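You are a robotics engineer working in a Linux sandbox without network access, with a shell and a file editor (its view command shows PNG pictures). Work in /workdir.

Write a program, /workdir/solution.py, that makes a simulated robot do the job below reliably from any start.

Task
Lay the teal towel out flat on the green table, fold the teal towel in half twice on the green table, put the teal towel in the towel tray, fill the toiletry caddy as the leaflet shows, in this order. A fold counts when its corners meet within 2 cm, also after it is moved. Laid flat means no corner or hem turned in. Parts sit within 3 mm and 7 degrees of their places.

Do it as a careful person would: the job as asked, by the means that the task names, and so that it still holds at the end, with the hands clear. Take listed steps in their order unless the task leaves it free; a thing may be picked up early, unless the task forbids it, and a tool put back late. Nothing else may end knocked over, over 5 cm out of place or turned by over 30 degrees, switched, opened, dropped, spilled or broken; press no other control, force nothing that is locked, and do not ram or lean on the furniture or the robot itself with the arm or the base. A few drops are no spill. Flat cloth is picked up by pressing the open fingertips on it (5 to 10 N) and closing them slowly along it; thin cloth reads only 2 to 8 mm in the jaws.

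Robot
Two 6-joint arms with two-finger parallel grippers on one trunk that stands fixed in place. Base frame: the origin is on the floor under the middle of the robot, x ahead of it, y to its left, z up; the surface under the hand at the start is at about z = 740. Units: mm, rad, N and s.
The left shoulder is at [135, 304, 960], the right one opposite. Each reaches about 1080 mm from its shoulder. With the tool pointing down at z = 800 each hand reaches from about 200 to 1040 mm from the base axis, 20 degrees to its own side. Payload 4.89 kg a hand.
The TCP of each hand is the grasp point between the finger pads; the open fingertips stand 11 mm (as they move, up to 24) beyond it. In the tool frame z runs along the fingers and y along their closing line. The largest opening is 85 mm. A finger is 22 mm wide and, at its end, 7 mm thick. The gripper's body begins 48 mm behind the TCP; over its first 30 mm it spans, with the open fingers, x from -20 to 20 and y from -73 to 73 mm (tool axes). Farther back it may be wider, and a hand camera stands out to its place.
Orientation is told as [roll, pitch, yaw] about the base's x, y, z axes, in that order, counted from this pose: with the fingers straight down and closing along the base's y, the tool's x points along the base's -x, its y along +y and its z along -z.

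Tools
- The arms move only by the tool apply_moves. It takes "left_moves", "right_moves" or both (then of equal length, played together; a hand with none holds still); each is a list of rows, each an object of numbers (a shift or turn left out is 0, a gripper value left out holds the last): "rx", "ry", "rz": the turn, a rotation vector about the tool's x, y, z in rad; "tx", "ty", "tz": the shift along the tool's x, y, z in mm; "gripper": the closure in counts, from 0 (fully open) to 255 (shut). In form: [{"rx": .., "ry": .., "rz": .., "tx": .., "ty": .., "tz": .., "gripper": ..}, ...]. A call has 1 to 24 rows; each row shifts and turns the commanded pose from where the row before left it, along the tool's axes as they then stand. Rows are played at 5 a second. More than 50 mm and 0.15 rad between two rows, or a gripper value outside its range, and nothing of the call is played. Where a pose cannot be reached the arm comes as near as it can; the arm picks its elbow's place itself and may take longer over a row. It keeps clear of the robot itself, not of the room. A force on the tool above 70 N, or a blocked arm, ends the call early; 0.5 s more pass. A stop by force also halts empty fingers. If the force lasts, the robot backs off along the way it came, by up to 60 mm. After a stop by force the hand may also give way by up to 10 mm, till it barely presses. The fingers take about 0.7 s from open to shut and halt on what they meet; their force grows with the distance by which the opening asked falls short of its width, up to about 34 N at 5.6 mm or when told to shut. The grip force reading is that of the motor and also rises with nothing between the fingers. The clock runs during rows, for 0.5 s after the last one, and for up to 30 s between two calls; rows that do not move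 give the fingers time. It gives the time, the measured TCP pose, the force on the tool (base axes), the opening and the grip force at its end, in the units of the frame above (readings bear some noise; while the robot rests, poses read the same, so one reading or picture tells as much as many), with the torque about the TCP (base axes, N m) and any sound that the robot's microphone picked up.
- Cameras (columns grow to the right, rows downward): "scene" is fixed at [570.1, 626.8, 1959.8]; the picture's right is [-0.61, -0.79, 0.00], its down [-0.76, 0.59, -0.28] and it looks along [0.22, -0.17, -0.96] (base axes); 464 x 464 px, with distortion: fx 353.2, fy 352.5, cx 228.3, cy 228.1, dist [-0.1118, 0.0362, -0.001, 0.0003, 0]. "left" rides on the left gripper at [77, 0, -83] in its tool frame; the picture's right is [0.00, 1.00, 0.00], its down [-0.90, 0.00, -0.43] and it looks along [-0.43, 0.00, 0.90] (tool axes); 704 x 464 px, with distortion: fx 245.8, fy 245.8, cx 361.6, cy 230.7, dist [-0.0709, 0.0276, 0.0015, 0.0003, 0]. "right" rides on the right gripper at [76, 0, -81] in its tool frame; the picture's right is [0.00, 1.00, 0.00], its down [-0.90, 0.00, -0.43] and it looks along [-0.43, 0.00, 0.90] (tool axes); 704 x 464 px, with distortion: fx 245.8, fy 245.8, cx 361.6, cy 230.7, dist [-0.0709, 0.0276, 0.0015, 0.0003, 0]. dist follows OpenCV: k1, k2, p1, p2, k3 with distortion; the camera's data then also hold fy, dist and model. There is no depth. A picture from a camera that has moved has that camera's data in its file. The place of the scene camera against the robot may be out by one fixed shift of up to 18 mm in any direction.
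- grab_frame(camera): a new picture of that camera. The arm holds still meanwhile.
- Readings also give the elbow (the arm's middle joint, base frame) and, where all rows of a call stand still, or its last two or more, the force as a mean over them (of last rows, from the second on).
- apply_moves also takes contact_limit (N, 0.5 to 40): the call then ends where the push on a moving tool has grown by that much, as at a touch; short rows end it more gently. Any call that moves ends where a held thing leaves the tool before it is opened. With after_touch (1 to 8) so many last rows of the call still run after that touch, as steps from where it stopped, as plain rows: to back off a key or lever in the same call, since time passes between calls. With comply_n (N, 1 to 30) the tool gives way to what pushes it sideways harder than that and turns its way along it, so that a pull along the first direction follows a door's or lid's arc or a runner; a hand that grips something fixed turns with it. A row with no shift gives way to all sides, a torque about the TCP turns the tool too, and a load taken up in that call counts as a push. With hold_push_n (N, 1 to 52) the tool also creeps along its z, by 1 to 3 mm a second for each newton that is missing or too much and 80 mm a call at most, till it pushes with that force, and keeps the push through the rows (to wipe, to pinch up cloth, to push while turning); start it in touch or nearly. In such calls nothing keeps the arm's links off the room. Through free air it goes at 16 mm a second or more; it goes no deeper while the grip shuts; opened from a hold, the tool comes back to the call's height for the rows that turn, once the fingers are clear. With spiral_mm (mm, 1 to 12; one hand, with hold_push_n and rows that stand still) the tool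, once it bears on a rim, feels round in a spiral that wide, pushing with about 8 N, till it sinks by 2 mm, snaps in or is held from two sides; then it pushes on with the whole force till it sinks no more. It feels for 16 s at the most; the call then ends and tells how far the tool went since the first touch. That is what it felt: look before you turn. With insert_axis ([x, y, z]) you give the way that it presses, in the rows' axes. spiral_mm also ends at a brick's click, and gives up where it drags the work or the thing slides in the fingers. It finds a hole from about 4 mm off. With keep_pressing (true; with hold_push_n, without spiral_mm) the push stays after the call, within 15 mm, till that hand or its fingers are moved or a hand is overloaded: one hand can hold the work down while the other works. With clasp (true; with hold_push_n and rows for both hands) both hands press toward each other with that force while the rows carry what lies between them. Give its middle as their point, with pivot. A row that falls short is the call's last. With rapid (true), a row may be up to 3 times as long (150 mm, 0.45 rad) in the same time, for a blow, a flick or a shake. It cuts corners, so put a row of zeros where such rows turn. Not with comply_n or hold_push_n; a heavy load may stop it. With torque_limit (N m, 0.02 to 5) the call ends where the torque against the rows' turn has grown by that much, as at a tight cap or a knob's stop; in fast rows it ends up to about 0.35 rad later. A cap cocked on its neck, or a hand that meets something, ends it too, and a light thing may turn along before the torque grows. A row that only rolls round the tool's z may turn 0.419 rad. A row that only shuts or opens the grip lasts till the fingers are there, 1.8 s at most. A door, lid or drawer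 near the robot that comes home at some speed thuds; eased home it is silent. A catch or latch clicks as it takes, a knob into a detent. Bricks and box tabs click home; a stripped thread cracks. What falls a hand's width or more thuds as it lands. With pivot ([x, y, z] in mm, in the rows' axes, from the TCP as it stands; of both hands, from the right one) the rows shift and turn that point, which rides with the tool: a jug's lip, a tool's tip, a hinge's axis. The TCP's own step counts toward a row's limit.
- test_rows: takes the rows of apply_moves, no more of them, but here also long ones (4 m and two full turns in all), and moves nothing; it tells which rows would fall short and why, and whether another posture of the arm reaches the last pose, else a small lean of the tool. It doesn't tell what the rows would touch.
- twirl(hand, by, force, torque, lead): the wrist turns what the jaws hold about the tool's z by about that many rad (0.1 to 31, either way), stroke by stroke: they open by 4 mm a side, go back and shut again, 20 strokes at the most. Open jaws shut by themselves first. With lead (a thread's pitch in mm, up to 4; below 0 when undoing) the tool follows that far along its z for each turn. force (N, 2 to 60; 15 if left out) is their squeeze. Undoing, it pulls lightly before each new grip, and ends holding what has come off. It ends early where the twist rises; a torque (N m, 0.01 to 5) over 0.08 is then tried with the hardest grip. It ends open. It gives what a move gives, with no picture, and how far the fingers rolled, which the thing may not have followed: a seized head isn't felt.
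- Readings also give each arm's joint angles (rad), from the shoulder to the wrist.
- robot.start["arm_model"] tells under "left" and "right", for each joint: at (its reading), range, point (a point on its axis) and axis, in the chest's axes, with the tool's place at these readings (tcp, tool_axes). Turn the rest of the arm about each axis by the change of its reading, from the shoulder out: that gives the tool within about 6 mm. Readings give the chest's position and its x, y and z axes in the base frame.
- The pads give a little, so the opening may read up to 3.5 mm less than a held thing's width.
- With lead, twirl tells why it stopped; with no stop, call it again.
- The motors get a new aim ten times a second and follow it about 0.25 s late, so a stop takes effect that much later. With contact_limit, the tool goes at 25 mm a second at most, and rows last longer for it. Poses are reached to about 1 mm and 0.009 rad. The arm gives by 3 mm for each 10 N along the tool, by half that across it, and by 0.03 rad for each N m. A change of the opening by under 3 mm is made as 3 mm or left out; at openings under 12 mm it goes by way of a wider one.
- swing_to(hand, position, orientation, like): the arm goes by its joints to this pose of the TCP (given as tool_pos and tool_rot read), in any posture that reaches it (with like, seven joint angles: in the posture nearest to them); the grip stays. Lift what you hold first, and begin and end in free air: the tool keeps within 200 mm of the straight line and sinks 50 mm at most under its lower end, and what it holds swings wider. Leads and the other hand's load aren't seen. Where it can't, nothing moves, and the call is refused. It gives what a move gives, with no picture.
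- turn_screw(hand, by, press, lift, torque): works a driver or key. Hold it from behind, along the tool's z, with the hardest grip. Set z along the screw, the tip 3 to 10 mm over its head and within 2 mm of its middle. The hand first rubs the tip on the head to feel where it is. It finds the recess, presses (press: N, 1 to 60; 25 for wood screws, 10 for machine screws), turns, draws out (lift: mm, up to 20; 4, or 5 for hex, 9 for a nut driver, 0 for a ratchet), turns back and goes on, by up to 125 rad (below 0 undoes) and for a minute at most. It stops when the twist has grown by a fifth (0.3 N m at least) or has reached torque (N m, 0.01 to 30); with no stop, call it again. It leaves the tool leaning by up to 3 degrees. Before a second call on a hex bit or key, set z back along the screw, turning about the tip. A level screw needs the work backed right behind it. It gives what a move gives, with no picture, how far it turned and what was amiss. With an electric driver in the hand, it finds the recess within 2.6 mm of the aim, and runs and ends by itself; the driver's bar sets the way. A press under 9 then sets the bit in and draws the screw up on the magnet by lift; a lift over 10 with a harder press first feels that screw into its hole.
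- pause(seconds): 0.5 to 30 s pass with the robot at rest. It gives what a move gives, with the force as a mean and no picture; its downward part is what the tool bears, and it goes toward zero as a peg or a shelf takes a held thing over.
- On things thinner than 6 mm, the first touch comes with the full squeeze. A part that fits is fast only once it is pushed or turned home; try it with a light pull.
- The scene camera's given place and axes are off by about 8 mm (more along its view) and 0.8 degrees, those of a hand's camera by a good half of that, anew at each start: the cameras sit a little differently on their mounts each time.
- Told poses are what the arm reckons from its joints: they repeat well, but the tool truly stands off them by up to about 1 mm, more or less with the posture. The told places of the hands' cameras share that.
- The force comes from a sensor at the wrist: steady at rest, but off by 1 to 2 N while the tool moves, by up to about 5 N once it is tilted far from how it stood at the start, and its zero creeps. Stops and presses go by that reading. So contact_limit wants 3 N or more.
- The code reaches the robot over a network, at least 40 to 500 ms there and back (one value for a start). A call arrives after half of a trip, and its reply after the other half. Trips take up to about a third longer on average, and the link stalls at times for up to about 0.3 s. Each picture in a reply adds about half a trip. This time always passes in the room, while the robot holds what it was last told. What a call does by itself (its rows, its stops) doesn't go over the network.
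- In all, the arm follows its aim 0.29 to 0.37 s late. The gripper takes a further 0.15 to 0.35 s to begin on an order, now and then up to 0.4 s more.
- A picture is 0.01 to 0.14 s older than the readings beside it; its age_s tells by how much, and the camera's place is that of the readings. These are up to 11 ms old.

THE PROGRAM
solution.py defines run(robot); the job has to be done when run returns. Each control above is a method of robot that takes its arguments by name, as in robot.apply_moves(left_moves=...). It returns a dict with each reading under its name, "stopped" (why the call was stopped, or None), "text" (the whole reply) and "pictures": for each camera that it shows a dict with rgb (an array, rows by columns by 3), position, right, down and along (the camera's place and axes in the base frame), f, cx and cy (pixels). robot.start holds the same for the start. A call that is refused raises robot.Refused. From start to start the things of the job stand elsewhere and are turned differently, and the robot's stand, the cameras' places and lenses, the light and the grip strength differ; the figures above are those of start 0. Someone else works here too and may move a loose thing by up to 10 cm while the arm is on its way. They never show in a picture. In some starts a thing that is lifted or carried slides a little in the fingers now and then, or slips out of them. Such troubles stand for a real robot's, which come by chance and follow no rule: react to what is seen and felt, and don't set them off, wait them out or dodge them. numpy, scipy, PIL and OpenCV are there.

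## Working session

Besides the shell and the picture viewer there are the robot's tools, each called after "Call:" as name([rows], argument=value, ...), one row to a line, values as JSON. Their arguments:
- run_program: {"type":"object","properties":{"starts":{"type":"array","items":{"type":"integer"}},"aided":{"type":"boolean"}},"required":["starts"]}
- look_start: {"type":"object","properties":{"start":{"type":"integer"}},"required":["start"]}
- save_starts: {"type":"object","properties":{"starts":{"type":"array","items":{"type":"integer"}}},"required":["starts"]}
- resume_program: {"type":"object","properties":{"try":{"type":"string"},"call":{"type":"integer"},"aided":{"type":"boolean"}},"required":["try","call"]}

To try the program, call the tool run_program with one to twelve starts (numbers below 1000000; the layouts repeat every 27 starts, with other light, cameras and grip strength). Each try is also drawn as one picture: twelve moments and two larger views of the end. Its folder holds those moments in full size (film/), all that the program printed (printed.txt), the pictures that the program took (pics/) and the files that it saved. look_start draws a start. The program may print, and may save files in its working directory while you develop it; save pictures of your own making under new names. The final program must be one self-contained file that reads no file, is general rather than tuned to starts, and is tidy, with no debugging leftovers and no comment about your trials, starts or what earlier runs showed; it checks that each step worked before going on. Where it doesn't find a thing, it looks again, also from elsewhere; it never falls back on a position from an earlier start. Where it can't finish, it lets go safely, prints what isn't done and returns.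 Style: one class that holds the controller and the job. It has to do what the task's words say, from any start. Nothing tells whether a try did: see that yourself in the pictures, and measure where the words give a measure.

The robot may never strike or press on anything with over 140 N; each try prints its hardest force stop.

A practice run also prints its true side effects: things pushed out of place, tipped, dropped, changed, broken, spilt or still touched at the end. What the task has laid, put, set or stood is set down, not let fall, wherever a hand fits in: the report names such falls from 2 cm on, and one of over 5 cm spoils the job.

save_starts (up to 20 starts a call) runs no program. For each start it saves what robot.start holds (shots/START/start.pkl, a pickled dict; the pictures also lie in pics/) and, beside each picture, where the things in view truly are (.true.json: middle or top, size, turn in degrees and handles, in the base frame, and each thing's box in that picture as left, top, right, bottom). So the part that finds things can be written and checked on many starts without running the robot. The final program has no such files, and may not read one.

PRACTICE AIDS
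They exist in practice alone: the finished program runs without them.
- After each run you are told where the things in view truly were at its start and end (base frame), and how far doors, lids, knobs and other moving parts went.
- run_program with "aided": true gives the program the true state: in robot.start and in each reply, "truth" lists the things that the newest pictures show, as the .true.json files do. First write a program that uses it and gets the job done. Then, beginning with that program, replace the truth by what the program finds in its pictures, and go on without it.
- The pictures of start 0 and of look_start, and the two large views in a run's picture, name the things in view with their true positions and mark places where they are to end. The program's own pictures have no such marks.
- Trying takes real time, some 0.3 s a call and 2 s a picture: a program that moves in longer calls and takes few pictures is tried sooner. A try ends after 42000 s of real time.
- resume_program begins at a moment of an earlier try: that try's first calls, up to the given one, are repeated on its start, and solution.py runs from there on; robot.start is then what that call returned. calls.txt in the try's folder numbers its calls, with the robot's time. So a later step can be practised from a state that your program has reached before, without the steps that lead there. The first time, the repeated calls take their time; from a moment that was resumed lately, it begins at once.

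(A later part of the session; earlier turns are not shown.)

```bash
cd /workdir; grep -v "stopped in row" runs/022_start2/printed.txt | head -75; grep -h "tip\|cal " runs/022_start[03]/printed.txt; grep -h " seat" runs/022_start[03]/printed.txt
```

```text
#3 t5 table [732.7 399.6] 45.779483795165966 [-370.2  256.7]
#15 t26 cal [ 668.8 -135.2  768.7   63.4] [-6.3  0.8 -1.8  0.5  0.2 -0.4] 0.9185687847008019
#18 t35 tip 85 85.3 11.9 F 1.7
#21 t40 tip 58 58.4 19.8 F 0.6
#24 t45 tip 44 44.4 22.6 F 0.6
#27 t49 tip 23 23.2 24.3 F 0.5
#30 t54 tip 0 0.0 24.6 F 0.6
#38 t67   caddy True 0.92 [ 0.4  0.4  0.1 -0.1]
#38 t67 {'shampoo': array([705.6,  71.7, 825.2,   0.3]), 'conditioner': array([749.7,  25.5, 826.1,  -0.3]), 'shower gel': array([649.9,  15.8, 825. ,   0.3]), 'body lotion': array([562.4,   9.9, 824.8,  -0.2]), 'lip balm tin': array([470.4,  58.2, 768.8,  -0. ]), 'cotton bud pot': array([601. ,  62.8, 799.7,   0.2]), 'soap dish': array([655.8, 120.5, 770.1,   0.8]), 'pot lid': array([537.7, 122.9, 766.1,  -0.3]), 'soap': array([606.3, 169.9, 767. ,   0.8])}
#44 t81 inspect shampoo [705.9  71.3 825.1   0.3]  (array([ 0.9, -0.7, -0.9]), -135.0, 0)
#46 t85   settle 1 [-0.1  0.   0.4]
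#49 t89  take True check [-0.3  0.4] 0.79 at [-0.3  0.1 10. ] open 22.0 16.5
#52 t94   caddy True 0.91 [-0.7 -0.5 -0.7  0.1]
#55 t99   settle 3 [-0.4 -0.   0.1]
#56 t101  seat True foot over caddy top -13.7 xy [ 0.1 -0.4] F [-2.1, -2.5, 2.0] open 22.0
#65 t116 inspect conditioner [749.6  24.9 825.5   0.4]  (array([ 0.6, -0.1, -0.5]), -22.0, 0)
#70 t129   settle 3 [ 0.  -0.1 -0.4]
#73 t133  take True check [-0.3  0.2] 0.79 at [-0.  -0.3 10.8] open 22.0 17.3
#76 t137   caddy True 0.94 [ 0.4  0.3  0.3 -0.1]
#79 t141   settle 3 [0.7 0.3 0.6]
#80 t144  seat True foot over caddy top -10.0 xy [-0.6 -0.1] F [0.0, -0.2, 1.0] open 22.0
#89 t158 inspect shower gel [650.1  15.7 824.8  -0.3]  (array([ 1.1, -0.3, -1.2]), -135.0, 0)
#94 t171   settle 3 [-0.1 -0.5 -0. ]
#97 t175  take True check [-0.7  0.1] 0.79 at [ 0.1  0.3 10.6] open 22.0 15.4
#100 t179   caddy True 0.89 [ 0.3 -0.1  0.3 -0. ]
#103 t183   settle 3 [-0.3  0.1  0.6]
#104 t186  seat True foot over caddy top -10.3 xy [ 0.5 -0.1] F [0.4, -1.1, 0.3] open 22.0
#113 t201 inspect body lotion [562.1   9.7 825.  -24.8]  (array([ 1.1, -0.3, -1. ]), 180.0, 0)
#115 t204   settle 1 [0.1 0.  0.1]
#118 t209  take True check [ 0.  -0.4] 0.71 at [-0.3  0.2 10. ] open 22.0 15.9
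#121 t212   caddy True 0.86 [ 0.2 -0.2  0.1 -0. ]
#124 t217   settle 3 [-0.  1.  0.]
#125 t220  seat True foot over caddy top -10.6 xy [-0.6 -0.2] F [-0.2, 0.2, 1.0] open 22.0
#134 t235 inspect lip balm tin [471.2  58.6 771.2   0.1]  (array([ 1.2, -0.4, -0.8]), 90.0, 0)
#139 t248   settle 3 [-0.1 -0.5 -0.2]
#142 t251  take True check [-0.  -0.4] 0.83 at [ 0.3  0.3 13.4] open 34.4 17.8
#145 t256   caddy True 0.83 [-0.3 -0.1  0.5  0. ]
#148 t261   settle 3 [ 0.4 -0.1 -0. ]
#149 t263  seat True foot over caddy top -11.0 xy [ 0.  -0.4] F [-0.6, -0.7, 1.4] open 34.0
#158 t278 inspect cotton bud pot [600.2  65.  798.6  -0. ]  (array([ 0.2, -0. , -0.4]), -135.0, 0)
#160 t282   settle 1 [-0.  -0.1 -0.1]
#163 t286  take True check [-0.1 -0.4] 0.83 at [0.2 0.  2.5] open 40.0 18.1
#166 t290   caddy True 0.77 [0.2 0.2 0.  0.1]
#169 t295   settle 3 [-0.8 -0.2 -0.2]
#171 t314  seat True foot over caddy top -11.0 xy [ 0.8 -0.3] F [0.5, -1.0, 6.7] open 40.0
#180 t330 inspect soap dish [656.3 120.7 768.7   0.8]  (array([ 0.3, -0.3, -0.3]), -135.0, 0)
#184 t339   settle 3 [ 0.3 -0.1  0.1]
#187 t343  take True check [ 0.1 -0.1] 1.00 at [-0.4 -0.  11.2] open 58.0 15.4
#190 t348   caddy True 0.68 [  0.7   5.5  -0.5 -10.5]
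#193 t354   settle 3 [ 0.2  0.8 -0.8]
#194 t356  seat True foot over caddy top -9.7 xy [-0.2 -0.8] F [-0.8, -0.8, 0.4] open 58.0
#203 t373 inspect pot lid [538.  122.5 764.6   0.1]  (array([ 1. , -0.5, -1.4]), -161.0, 0)
#206 t378   settle 2 [-0.1 -0.2 -0.5]
#209 t382  take True check [-0.7  1.2] 0.75 at [ 0.2  0.4 14. ] open 41.2 17.9
#212 t386   caddy True 0.77 [0.7 0.  1.1 0. ]
#215 t391   settle 3 [-0.7 -0.3  0.3]
#216 t393  seat True foot over caddy top 30.7 xy [0.6 0.3] F [-0.1, -0.7, 0.6] open 41.2
#225 t408 inspect soap [606.5 169.8 762.5   0.8]  (array([ 0.5, -1.2, -5.5]), -135.0, 0)
#227 t414   settle 1 [-0.2  0.2  0.4]
#228 t414  take False check [ 2.5 -1.1] 0.67 at [ 0.1 -0.1 33.3] open 60.3 0.0
#236 t426   caddy True 0.58 [ 0.2  0.8 -0.9 -0.1]
#242 t437 inspect soap [606.8 169.6 762.5   0.8]  (array([ 0.8, -1.4, -5.5]), -135.0, 0)
#246 t445   settle 3 [-0.5  0.4 -0.1]
#247 t445  take False check [ 2.1 -0.7] 0.67 at [ 0.6 -0.3 33.9] open 60.3 0.1
caddy [670.0, -129.0, 759.0] 53.0 0
  shampoo         [-0.3 -0.6] [759.0, 836.0] yaw 148.0 tilt 0
  conditioner     [-1.1 -0.1] [759.0, 836.0] yaw -95.0 tilt 0
  shower gel      [-1.3 -0.3] [759.0, 836.0] yaw 148.0 tilt 0
  body lotion     [-1.5 -0.6] [759.0, 836.0] yaw 119.0 tilt 0
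  lip balm tin    [-0.9 -0.8] [759.0, 782.0] yaw 35.0 tilt 0
  cotton bud pot  [-0.1 -1.4] [759.0, 809.0] yaw 162.0 tilt 0
  soap dish       [-0.9 -0.1] [759.0, 779.0] yaw -180.0 tilt 0
  pot lid         [-0.1 -1.4] [802.0, 819.0] yaw 152.0 tilt 0
  soap            [261.1 258.7] [749.0, 768.0] yaw 172.0 tilt 0
#15 t25 cal [ 656.7  149.5  769.2 -134.8] [-5.  -3.3 -8.9 -0.  -0.1  0.3] 0.9717271051014137
#15 t30 cal [ 708.4  -74.3  769.  -137.3] [-3.9  0.9  3.7 -0.2 -0.  -0.4] 0.9392265193370166
#18 t40 tip 85 85.3 11.0 F 0.9
#21 t45 tip 58 58.3 19.7 F 0.9
#24 t50 tip 44 44.3 22.1 F 0.2
#27 t56 tip 23 23.2 24.4 F 1.0
#30 t61 tip 0 0.0 24.1 F 0.6
#42 t77  seat True foot over caddy top -10.5 xy [0.  0.1] F [-0.4, 0.2, 0.4] open 22.1
#65 t119  seat True foot over caddy top -10.5 xy [ 0.5 -0.3] F [0.1, -0.2, 0.5] open 22.1
#84 t155  seat True foot over caddy top -11.5 xy [ 0.1 -0. ] F [-0.1, 0.2, 0.8] open 22.1
#105 t194  seat True foot over caddy top -10.9 xy [-0.1 -0.2] F [-0.6, 0.7, 0.1] open 22.1
#128 t237  seat True foot over caddy top -11.2 xy [-0.1 -0.7] F [-0.2, -0.2, 0.5] open 34.0
#151 t279  seat True foot over caddy top -10.9 xy [ 0.4 -0.9] F [-0.3, -0.1, 0.2] open 40.0
#172 t319  seat True foot over caddy top -10.4 xy [-0.6  0.4] F [0.0, 0.0, 0.5] open 58.0
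#195 t361  seat True foot over caddy top 30.2 xy [0.3 0.1] F [-0.4, -0.2, 0.7] open 42.1
#218 t403  seat False foot over caddy top 2.2 xy [ 0.4 -0.1] F [-1.1, -0.5, 0.4] open 43.9
#54 t111  seat True foot over caddy top -9.6 xy [ 0.1 -0.1] F [-0.5, -0.1, 0.6] open 21.9
#76 t154  seat True foot over caddy top -10.3 xy [ 0.2 -0.1] F [-0.8, 0.2, 0.5] open 21.9
#99 t199  seat True foot over caddy top -10.8 xy [ 0.2 -0.6] F [-0.6, 0.2, 0.9] open 21.9
#122 t244  seat True foot over caddy top -10.7 xy [ 0.  -0.2] F [-0.8, -0.3, 0.4] open 21.9
#143 t288  seat True foot over caddy top -11.7 xy [-0.3 -0.2] F [-0.8, 0.0, 1.2] open 34.0
#166 t334  seat True foot over caddy top -11.2 xy [ 0.4 -0.2] F [-1.1, 0.0, 1.1] open 40.0
#189 t380  seat True foot over caddy top -9.9 xy [ 0.1 -0.2] F [-0.6, -0.2, -0.2] open 58.1
#212 t426  seat True foot over caddy top 30.9 xy [-0.6 -0.7] F [-0.9, -0.4, 1.5] open 42.1
#235 t471  seat False foot over caddy top 1.1 xy [-0.2 -0.5] F [-0.6, -0.1, -0.1] open 44.0
```

View /workdir/runs/022_start2/film.png

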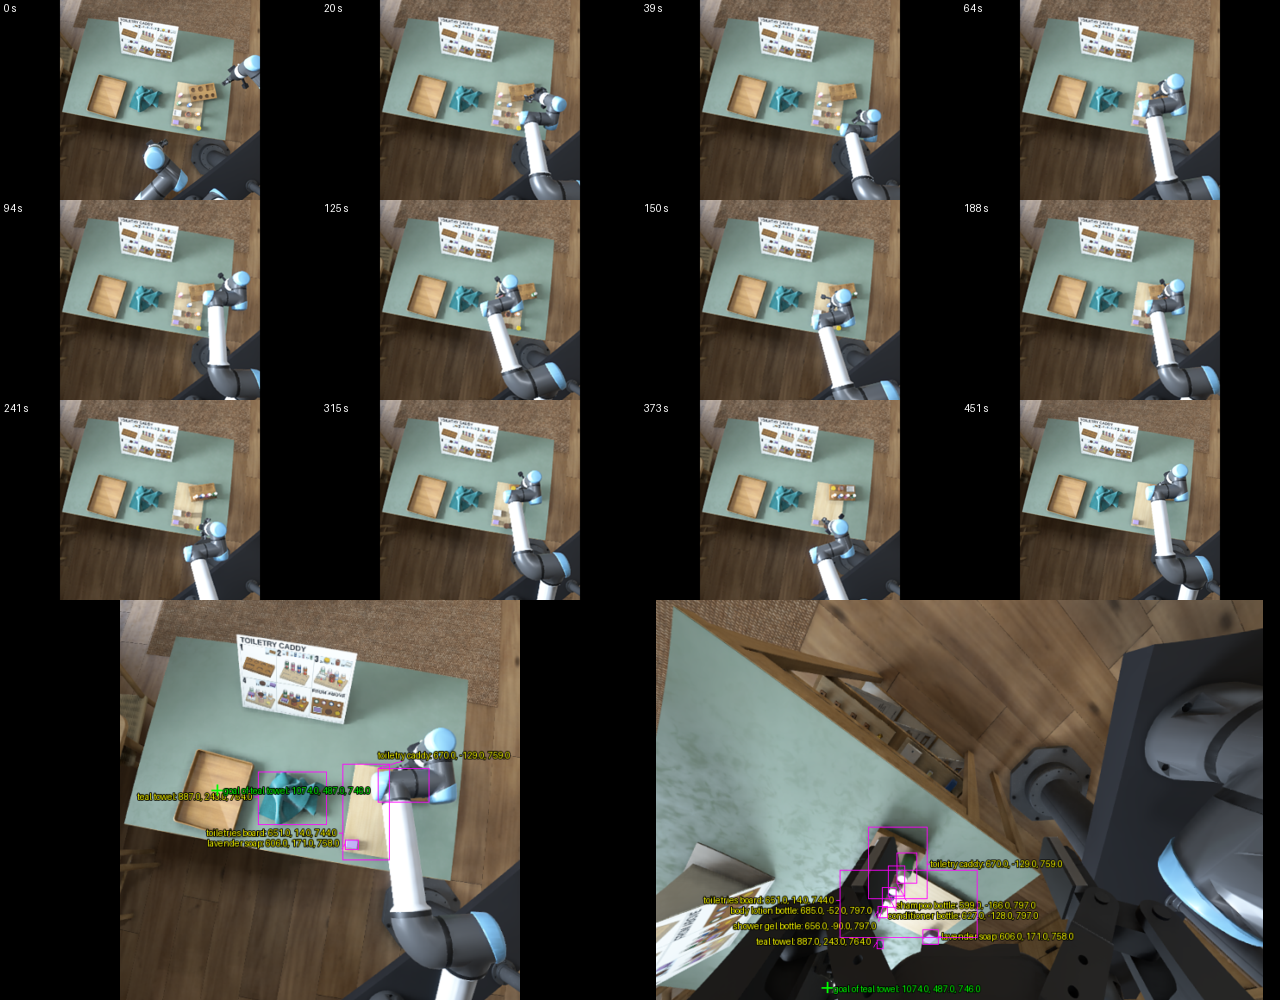

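```bash
cd /workdir; wc -l src/* dev/*.py; cat src/00_head.py
```

```text
   236 src/00_head.py
    72 src/10_motion.py
   142 src/20_see.py
   181 src/40_caddy.py
   131 dev/base.py
    32 dev/e1.py
    49 dev/e10.py
    41 dev/e11.py
    42 dev/e12.py
    62 dev/e13.py
    71 dev/e14.py
    31 dev/e15.py
    57 dev/e16.py
    38 dev/e17.py
    25 dev/e18.py
    22 dev/e19.py
    25 dev/e2.py
    27 dev/e3.py
    14 dev/e4.py
    29 dev/e5.py
    24 dev/e6.py
    33 dev/e7.py
    10 dev/e8.py
    31 dev/e9.py
    19 dev/lay.py
    13 dev/map.py
    12 dev/mont.py
    14 dev/r1.py
    11 dev/reachtab.py
    14 dev/t1.py
    40 dev/tail1.py
     9 dev/traytab.py
   121 dev/v1.py
    30 dev/v2.py
    23 dev/v3.py
    51 dev/v4.py
    14 dev/v5.py
    19 dev/vis.py
  1815 total
"""Lay a towel flat, fold it twice, put it in its tray and fill a toiletry caddy.

Lengths are in mm and angles in rad. Towel work is planned in table coordinates (u, v):
u runs along the near edge toward the tray, v runs into the table from that edge.
"""
import math
from collections import namedtuple

import cv2
import numpy as np
from scipy import ndimage, optimize
from scipy.spatial.transform import Rotation

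PI = math.pi
UP = np.array([0.0, 0.0, 1.0])

# Robot
HANDS = ('left', 'right')
TOOL_DOWN = np.diag([-1.0, 1.0, -1.0])
ARM_BASE = {'left': np.array([60.0, 420.0, 960.0]), 'right': np.array([60.0, -420.0, 960.0])}
MAX_STRETCH = 812.0
MAX_WRIST = 2.9
TIP = 23.0

# Colours as log(R/G), log(B/G), log(G), each relative to the table top
PALETTE = {
    'table': (0, 0, -.1), 'teal': (-.39, .11, -.4), 'board': (.23, -.11, -.1), 'wood': (.33, -.28, 0),
    'dark wood': (.38, -.38, -.8), 'white': (.12, .1, .3), 'grey': (.1, .05, -.5), 'green': (-.27, -.24, -.45),
    'pink': (.53, .22, -.3), 'blue': (-.33, .5, -.5), 'orange': (.6, -.62, -.3), 'lavender': (.24, .38, 0),
    'yellow': (.27, -1, .1), 'terracotta': (.52, -.15, -.25), 'brown': (.41, -.13, -.68)}

# Caddy: x runs from the leaflet's left to its right, y from front to back
BOARD_HEIGHT = 9.0
CADDY_SIZE = (200.0, 122.0)
CADDY_HEIGHT = 20.0
POCKET_DEPTH = 12.0
POCKET_PLAY = 1.2
BOTTLE_WIDTH = 30.0
BOTTLE_BODY = 62.0

# top: diameter or sides of the top face; foot: the same of what enters a pocket;
# hold: how far the fingertips reach down from the top; seat: height of the foot over the pocket's floor
Part = namedtuple('Part', 'name colour top foot height hold place seat')
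PARTS = (
    Part('shampoo', 'green', (23,), (30,), 77, 12, (-72, 35), 0),
    Part('conditioner', 'pink', (23,), (30,), 77, 12, (-24, 35), 0),
    Part('shower gel', 'blue', (23,), (30,), 77, 12, (24, 35), 0),
    Part('body lotion', 'orange', (23,), (30,), 77, 12, (72, 35), 0),
    Part('lip balm tin', 'yellow', (34,), (34,), 23, 8, (72, -27), 0),
    Part('cotton bud pot', 'terracotta', (40,), (40,), 50, 18, (14, -27), 0),
    Part('soap dish', 'white', (58, 46), (58, 46), 20, 6.5, (-60, -27), 0),
    Part('pot lid', 'brown', (42,), None, 17, 7, (14, -27), 42),
    Part('soap', 'lavender', (44, 32), None, 19, 7, (-60, -27), 4))
BOTTLES = PARTS[:4]


# ---------------------------------------------------------------- geometry

def wrap(angle, period=2 * PI):
    return (angle + period / 2) % period - period / 2


def unit(angle):
    return np.stack([np.cos(angle), np.sin(angle)], -1)


def bearing(vector):
    return math.atan2(vector[1], vector[0])


def norm(vectors):
    return np.linalg.norm(vectors, axis=-1)


def turned(points, angle):
    cos, sin = math.cos(angle), math.sin(angle)
    return np.asarray(points, float) @ np.array([[cos, sin], [-sin, cos]])


def raised(points, z):
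    points = np.asarray(points, float)
    return np.concatenate([points, np.broadcast_to(z, points.shape[:-1])[..., None]], -1)


def grid(centre, half, pitch):
    steps = np.arange(-half, half + pitch / 2, pitch)
    return np.stack(np.meshgrid(steps, steps), -1) + centre


def outline(size, count=32):
    """Points and outward normals of a circle (one size) or a rectangle (two), about the origin."""
    if len(size) == 1:
        normals = unit(np.arange(count) * 2 * PI / count)
        return normals * size[0] / 2, normals
    normals = np.repeat(unit(np.arange(4) * PI / 2), count // 4, 0)
    sideways = np.tile(np.linspace(-.7, .7, count // 4), 4)[:, None] * turned(normals, PI / 2)
    return (normals + sideways) * size / 2, normals


def outside(points, size):
    """How far points lie outside a circle or rectangle about the origin; negative within."""
    if len(size) == 1:
        return norm(points) - size[0] / 2
    return (np.abs(points) - np.divide(size, 2)).max(-1)


def fingertip(opening):
    """How far the fingertips stand beyond the TCP."""
    return TIP - 12 * (opening / 85) ** 2


def attitude(yaw, lean=(0, 0)):
    """Tool axes for a yaw and a lean (a level vector: where the fingers tilt to, and by how much)."""
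    turn = Rotation.from_rotvec([lean[1], -lean[0], 0]) * Rotation.from_rotvec([0, 0, yaw])
    return turn.as_matrix() @ TOOL_DOWN


def posture(hand, position, axes):
    """Stretch of the arm, its azimuth and the turn of its last joint for a tool pose."""
    wrist = position - 242 * axes[:, 2] - ARM_BASE[hand]
    radius = math.sqrt(max(wrist[0] ** 2 + wrist[1] ** 2 - 134 ** 2, 1))
    azimuth = bearing(wrist) + math.atan2(134, radius) * (1 if hand == 'left' else -1)
    outward = raised(unit(azimuth), 0)
    link = np.cross(axes[:, 2], np.cross(UP, outward))
    link /= norm(link)
    turn = math.atan2(np.cross(link, axes[:, 0]) @ axes[:, 2], -link @ axes[:, 0])
    return math.hypot(radius - 100 * link @ outward, wrist[2] - 100 * link[2]), azimuth, turn


def coordinates(hand, position, axes):
    """A pose as position, yaw and lean, the yaw unwrapped so that blending stays in the wrist's range."""
    level = norm(axes[:2, 2])
    lean = axes[:2, 2] * math.atan2(level, -axes[2, 2]) / max(level, 1e-9)
    spin = (attitude(0, lean) @ TOOL_DOWN).T @ axes @ TOOL_DOWN
    _, azimuth, turn = posture(hand, position, axes)
    return np.r_[position, azimuth + turn + wrap(bearing(spin[:, 0]) - azimuth - turn), lean]


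# ---------------------------------------------------------------- pictures

def remounted(view, error):
    """The view with its camera shifted and turned by a mount error, in the camera's own axes."""
    position, axes = view['told']
    return dict(view, position=position + error[:3] @ axes, axes=Rotation.from_rotvec(error[3:]).as_matrix() @ axes)


def project(view, points):
    local = (points - view['position']) @ view['axes'].T
    depth = np.maximum(local[..., 2], 1e-3)
    x, y = local[..., 0] / depth, local[..., 1] / depth
    k1, k2, p1, p2, k3 = view['dist']
    r2 = x * x + y * y
    gain = 1 + k1 * r2 + k2 * r2 ** 2 + k3 * r2 ** 3
    pixels = np.stack([view['cx'] + view['f'] * (x * gain + 2 * p1 * x * y + p2 * (r2 + 2 * x * x)),
                       view['cy'] + view['fy'] * (y * gain + 2 * p2 * x * y + p1 * (r2 + 2 * y * y))], -1)
    return np.where(r2[..., None] < 4, pixels, -1e4)


def sample(view, image, points):
    """An image's values where points (rows by columns by 3) appear; NaN where they are out of sight."""
    return cv2.remap(image, project(view, points).astype(np.float32), None, cv2.INTER_LINEAR,
                     borderMode=cv2.BORDER_CONSTANT, borderValue=(np.nan,) * 4)


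def share(views, colours, points):
    """In what share of the views that see them the points have one of these colours."""
    wanted = [list(PALETTE).index(colour) for colour in colours]
    seen = np.array([sample(view, np.where(view['hidden'], np.nan, np.isin(view['label'], wanted)).astype(np.float32),
                            points) for view in views])
    return np.nansum(seen, 0) / np.maximum(np.isfinite(seen).sum(0), 1)


def find_edges(view, points, normals, reach, rising):
    """Search across an outline for its edge; gives which points have one, its pixels and its pixel normals."""
    steps = np.arange(-reach - .5, reach + .6, .25)
    profiles = sample(view, view['contrast'], points[:, None] + steps[:, None] * normals[:, None])
    slopes = ndimage.gaussian_filter1d(np.nan_to_num(profiles), 2, axis=1, order=1, mode='nearest') * 4
    strength = slopes[..., 0] if rising else norm(slopes)
    rows, best = np.arange(len(points)), strength[:, 2:-2].argmax(1) + 2
    before, peak, after = (strength[rows, best + shift] for shift in (-1, 0, 1))
    found = np.isfinite(profiles).all((1, 2)) & (peak >= np.maximum(before, after)) & (peak > (2 if rising else 5))
    offsets = steps[best] + .125 * np.clip((before - after) / (before - 2 * peak + after - 1e-9), -1, 1)
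    edge = (points + offsets[:, None] * normals)[found]
    pixels = project(view, edge)
    across = turned(project(view, edge + .1 * np.cross(normals[found], UP)) - pixels, PI / 2)
    return found, pixels, across / norm(across)[:, None]


def fit_outline(views, model, guess, slack, reaches, rising=False, far_side=False, mount=False):
    """Fit model(parameters) -> (points, normals) to the edges in the views.

    slack holds each parameter's expected spread about the guess. With mount, the last six parameters
    are the camera's mount error. Gives the parameters and the share of the outline that agrees.
    """
    def cameras(x):
        return [remounted(view, x[-6:]) for view in views] if mount else views

    def misses(x):
        points = model(x)[0]
        return np.concatenate([((project(view, points[used]) - pixels) * across).sum(1)
                               for view, (used, pixels, across) in zip(cameras(x), edges)])

    fitted = guess = np.array(guess, float)
    for reach in reaches:
        points, normals = model(fitted)
        edges, sought = [], 0
        for view in cameras(fitted):
            sight = points - view['position']
            facing = (sight * normals).sum(1) > -.08 * norm(sight) if far_side else np.ones(len(points), bool)
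            used = np.flatnonzero(facing & np.isfinite(sample(view, view['contrast'], points[None])[0, :, 0]))
            if len(used):
                found, pixels, across = find_edges(view, points[used], normals[used], reach, rising)
                edges.append((used[found], pixels, across))
            else:
                edges.append((used, np.zeros((0, 2)), np.zeros((0, 2))))
            sought += len(used)
        fitted = optimize.least_squares(lambda x: np.r_[misses(x), (x - guess) / slack * .3], fitted, x_scale=slack,
                                        loss='cauchy', f_scale=reach / 3).x
    return fitted, (np.abs(misses(fitted)) < .7).sum() / max(sought, 24)


def flat_model(points, normals):
    """Model of a level outline with the parameters x, y, z, yaw."""
    return lambda x: (raised(turned(points, x[3]) + x[:2], x[2]), raised(turned(normals, x[3]), 0))


def match(area, size, pitch):
    """For each cell, how well an area fills a circle or rectangle there and ends around it, and at what yaw."""
    cells = grid(0, pitch * math.ceil((norm(size) / 2 + 7) / pitch), pitch)
    yaws = np.arange(0, PI, PI / 24) if len(size) == 2 else [0.0]
    scores = []
    for yaw in yaws:
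        gap = outside(turned(cells, -yaw), size)
        within, around = gap < -1, (gap > 1.5) & (gap < 6)
        scores.append(cv2.filter2D(area, -1, within / within.sum() - around / around.sum(), borderType=cv2.BORDER_CONSTANT))
    return np.max(scores, 0), np.asarray(yaws)[np.argmax(scores, 0)]
```

```bash
cd /workdir; cat src/10_motion.py src/20_see.py
```

```text
class Housekeeper:
    """Controls the robot and does the job."""

    def __init__(self, robot):
        self.robot = robot
        self.reading = robot.start
        self.mount = {camera: np.zeros(6) for camera in (*HANDS, 'scene')}
        self.table_tint = {}
        self.table_z = 740.0
        self.origin = self.heading = self.caddy = None
        self.last_seen = {}
        self.seated = set()

    # ------------------------------------------------------------ moving

    def pose(self, hand):
        rotation = Rotation.from_euler('xyz', self.reading[hand + '_tool_rot'])
        return np.array(self.reading[hand + '_tool_pos'], float), rotation.as_matrix() @ TOOL_DOWN

    def opening(self, hand):
        return self.reading[hand + '_opening']

    def play(self, rows, **options):
        """Play rows, given by hand; False if a call was stopped."""
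        for first in range(0, len(next(iter(rows.values()))), 24):
            moves = {hand + '_moves': rows[hand][first:first + 24] for hand in rows}
            self.reading = self.robot.apply_moves(**moves, **options)
            if self.reading['stopped']:
                return False
        return True

    def move(self, *stations, step=45.0, opening=None, rest=1, **options):
        """Go through stations, each a dict of hand: (position, axes); False if stopped on the way."""
        rows = {hand: [] for hand in stations[0]}
        at = {hand: self.pose(hand) for hand in rows}
        grip = {} if opening is None else {'gripper': round((85 - opening) * 3)}
        for station in stations:
            legs = {hand: (coordinates(hand, *at[hand]), coordinates(hand, *station[hand])) for hand in rows}
            count = max(math.ceil(max(norm(b[:3] - a[:3]) / step, norm(b[3:] - a[3:]) / .14, .1)) for a, b in legs.values())
            for hand, (a, b) in legs.items():
                for blend in np.linspace(a, b, count + 1)[1:]:
                    position, axes = at[hand]
                    at[hand] = blend[:3], attitude(blend[3], blend[4:])
                    change = np.r_[(blend[:3] - position) @ axes, Rotation.from_matrix(axes.T @ at[hand][1]).as_rotvec()]
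                    rows[hand].append(dict(zip(('tx', 'ty', 'tz', 'rx', 'ry', 'rz'), change.tolist()), **grip))
        return self.play({hand: rows[hand] + [{}] * rest for hand in rows}, **options)

    def shift(self, hands, offset, **options):
        return self.move({hand: (self.pose(hand)[0] + offset, self.pose(hand)[1]) for hand in hands}, **options)

    def set_fingers(self, hands, opening):
        self.play({hand: [{'gripper': round((85 - opening) * 3)}] for hand in hands})

    def go(self, position, axes, **options):
        return self.move({'left': (position, axes)}, **options)

    def park(self, hand):
        """Raise a hand and take it back beside the robot."""
        position, axes = self.pose(hand)
        home = raised(ARM_BASE[hand][:2] + (380, 100 if hand == 'left' else 0), self.table_z + 330)
        inward = (home - position) * (1, 1, 0) * .1
        self.move({hand: (raised((position + inward)[:2], max(position[2], self.table_z + 220)), axes)},
                  {hand: (home, attitude(0 if hand == 'left' else 1.5))}, opening=85, rest=0)

    def can_turn_to(self, xy, yaw):
        """Whether the left wrist reaches this yaw with the tool upright."""
        return abs(posture('left', raised(xy, 900), attitude(yaw))[2]) < MAX_WRIST

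    def azimuth(self, hand, point):
        return bearing(point[:2] - ARM_BASE[hand][:2])

    # ------------------------------------------------------------ looking

    def world(self, uv, height=0.0):
        """Base-frame points from table coordinates and a height over the table."""
        return raised(self.origin + turned(np.multiply(uv, (1, -1)), self.heading), self.table_z + np.asarray(height))

    def on_table(self, points):
        return turned(np.asarray(points)[..., :2] - self.origin, -self.heading) * (1, -1)

    def look(self, camera='left'):
        picture = self.robot.grab_frame(camera=camera)['pictures'][camera]
        told = picture['position'], np.array([picture['right'], picture['down'], picture['along']])
        view = remounted(dict(picture, told=told), self.mount[camera])
        view['hidden'] = self.gripper_mask(camera, view)
        rgb = cv2.GaussianBlur(picture['rgb'].astype(np.float32), (0, 0), .7)
        tint = np.log(rgb + 6) @ np.float32([[1, 0, 0], [-1, -1, 1], [0, 1, 0]])
        red, blue, light = np.moveaxis(tint, -1, 0)
        greenish = (red + blue < -.13) & (np.abs(red - blue) < .25) & (light > 4.3)
        if greenish.sum() > self.table_tint.get(camera, (0,))[0]:
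            self.table_tint[camera] = greenish.sum(), np.median(tint[greenish], 0)
        tint -= self.table_tint.get(camera, (0, np.float32([-.13, -.1, 5.2])))[1]
        view['label'] = np.argmin([norm((tint - np.float32(colour)) * np.float32([1, 1, .22])) for colour in PALETTE.values()], 0)
        tint[view['hidden']] = rgb[view['hidden']] = np.nan
        view['tint'] = tint
        view['contrast'] = rgb @ np.float32([[1, .3, 1, 0], [0, .3, -1, -1], [-.5, .3, 0, 1]])
        return view

    def gripper_mask(self, camera, view):
        """The pixels of a hand's camera that its own fingers and palm hide."""
        mask = np.zeros(view['rgb'].shape[:2], np.uint8)
        if camera in HANDS:
            position, axes = self.pose(camera)
            margin = 2 if self.mount[camera].any() else 8
            inner, tip = self.opening(camera) / 2, fingertip(self.opening(camera))
            finger = np.array([(inner - margin, tip + margin), (inner + 10 + margin, tip + margin),
                               (inner - margin, tip - 45), (inner + 40 + margin, tip - 46), (85, -62), (25, -62)])
            for profile in (finger, finger * (-1, 1), [(-45, -46), (45, -46), (-45, -62), (45, -62)]):
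                corners = np.array([(x, y, z) for y, z in profile for x in (-12 - margin, 14 + margin)])
                pixels = project(view, position + corners @ axes.T)
                cv2.fillConvexPoly(mask, cv2.convexHull(pixels[pixels[:, 0] > -5e3].astype(np.int32)), 1)
        return mask > 0

    def look_at(self, target, distance, turn, lean=0.0, opening=85):
        """A picture from the left hand at a distance from a target; turn is the wrist's, lean is away from the camera."""
        yaw = self.azimuth('left', target) + .2 + turn
        axes = attitude(yaw, -lean * unit(yaw + PI * (abs(turn) < 2)))
        position = target - axes @ (np.array([-.2, 0, .98]) * distance + (77, 0, -83))
        while posture('left', position, axes)[0] > MAX_STRETCH:
            position[:2] -= 10 * unit(self.azimuth('left', position))
        self.go(position, axes, opening=opening, rest=2)
        return self.look()

    def find_table(self):
        """Set table coordinates from the scene camera."""
        for _ in range(3):
            for hand in HANDS:
                self.park(hand)
            view = self.look('scene')
            cells = grid((900, 200), 1100, 5)
            tint = sample(view, view['tint'], raised(cells, self.table_z))
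            labels, count = ndimage.label(ndimage.binary_opening((norm(tint[..., :2]) < .06) & (np.abs(tint[..., 2]) < .6), iterations=2))
            if not count:
                continue
            top = labels == np.bincount(labels[labels > 0]).argmax()
            centre, sides, degrees = cv2.minAreaRect(cells[top].astype(np.float32))
            if min(sides) > 500:
                inward = math.radians(degrees + 90 * (sides[0] > sides[1]))
                inward += PI * (unit(inward) @ centre < 0)
                self.heading = wrap(inward + PI / 2)
                self.origin = centre - unit(inward) * min(sides) / 2
                return view
        raise RuntimeError('the table was not found')

    def table_patch(self, view, side):
        """The middle of the wooden thing that stands on one side of the table's near half (+1: toward u)."""
        cells = grid((side * 330, 310), 300, 5)
        wooden = share([view], ('board', 'wood', 'dark wood', 'orange'), self.world(cells, 10)) > .5
        labels, count = ndimage.label(ndimage.binary_opening(ndimage.binary_closing(wooden, iterations=2), iterations=4))
        if not count:
            return np.array([side * 330.0, 210.0])
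        return cells[labels == np.bincount(labels[labels > 0]).argmax()].mean(0)

    # ------------------------------------------------------------ the caddy's place, and the camera's

    def caddy_outline(self):
        """Edges of the caddy's top that are in the open, with normals that point onto the wood."""
        points, normals = outline(CADDY_SIZE, 48)
        edges = [(points, -normals)]
        for part in PARTS:
            if part.foot and part not in self.seated:
                points, normals = outline(np.add(part.foot, POCKET_PLAY))
                edges.append((points + part.place, normals))
        return tuple(np.vstack(column) for column in zip(*edges))

    def search_caddy(self, view):
        """The caddy's rough x, y, z, yaw in one view, wherever and however it stands."""
        top = self.table_z + BOARD_HEIGHT + CADDY_HEIGHT
        cells = grid(view['position'][:2], 360, 2)
        slopes = np.gradient(sample(view, view['contrast'], raised(cells, top))[..., 0])[::-1]
        slopes = [cv2.GaussianBlur(np.nan_to_num(slope / (np.hypot(*slopes) + 4)), (0, 0), 1) for slope in slopes]
        points, normals = self.caddy_outline()
        best = -1, None
        for yaw in np.arange(-PI, PI, PI / 60):
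            columns, rows = np.round(turned(points, yaw) / 2).astype(int).T + 60
            score = 0
            for slope, weights in zip(slopes, turned(normals, yaw).T):
                kernel = np.zeros((121, 121), np.float32)
                np.add.at(kernel, (rows, columns), weights / len(points))
                score = score + cv2.filter2D(slope, -1, kernel, borderType=cv2.BORDER_CONSTANT)
            if score.max() > best[0]:
                best = score.max(), np.r_[cells.reshape(-1, 2)[score.argmax()], top, yaw]
        return best[1]

    def calibrate(self, near):
        """Look at the caddy from several sides, and fit its place together with the hand camera's mount error."""
        model = flat_model(*self.caddy_outline())
        for offset in ((0, 60), (0, 160), (-120, 60), (0, -40)):
            view = self.look_at(self.world(near + offset), 330, PI / 2)
            caddy, agreement = fit_outline([view], model, self.search_caddy(view), (9, 9, 9, .1), (5, 3, 2), rising=True)
            if agreement < .5:
                continue
            views = [view] + [self.look_at(caddy[:3], 210, turn, lean)
                              for turn, lean in ((2.5, 0), (.5, 0), (.5, .5), (-1.3, .5), (-1.7, 0))]
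            fitted, agreement = fit_outline(views, model, np.r_[caddy, np.zeros(6)], (9, 9, 9, .1, 9, 9, 9, .02, .02, .02),
                                            (9, 9, 5, 3, 2, 1.5), rising=True, mount=True)
            if agreement > .6:
                self.caddy, self.mount['left'] = fitted[:4], fitted[4:]
                self.table_z = self.caddy[2] - CADDY_HEIGHT - BOARD_HEIGHT
                return
        raise RuntimeError('the caddy was not found')

    def track_caddy(self, views):
        """Update the caddy's place from views of it; False if it is not to be seen."""
        model = flat_model(*self.caddy_outline())
        for search in (False, True):
            guess = self.search_caddy(views[-1]) if search else self.caddy
            fitted, agreement = fit_outline(views, model, guess, (5, 5, .3, .05), (3, 2, 1.2), rising=True)
            if agreement > .4:
                self.caddy = fitted
                return True
        return False
```

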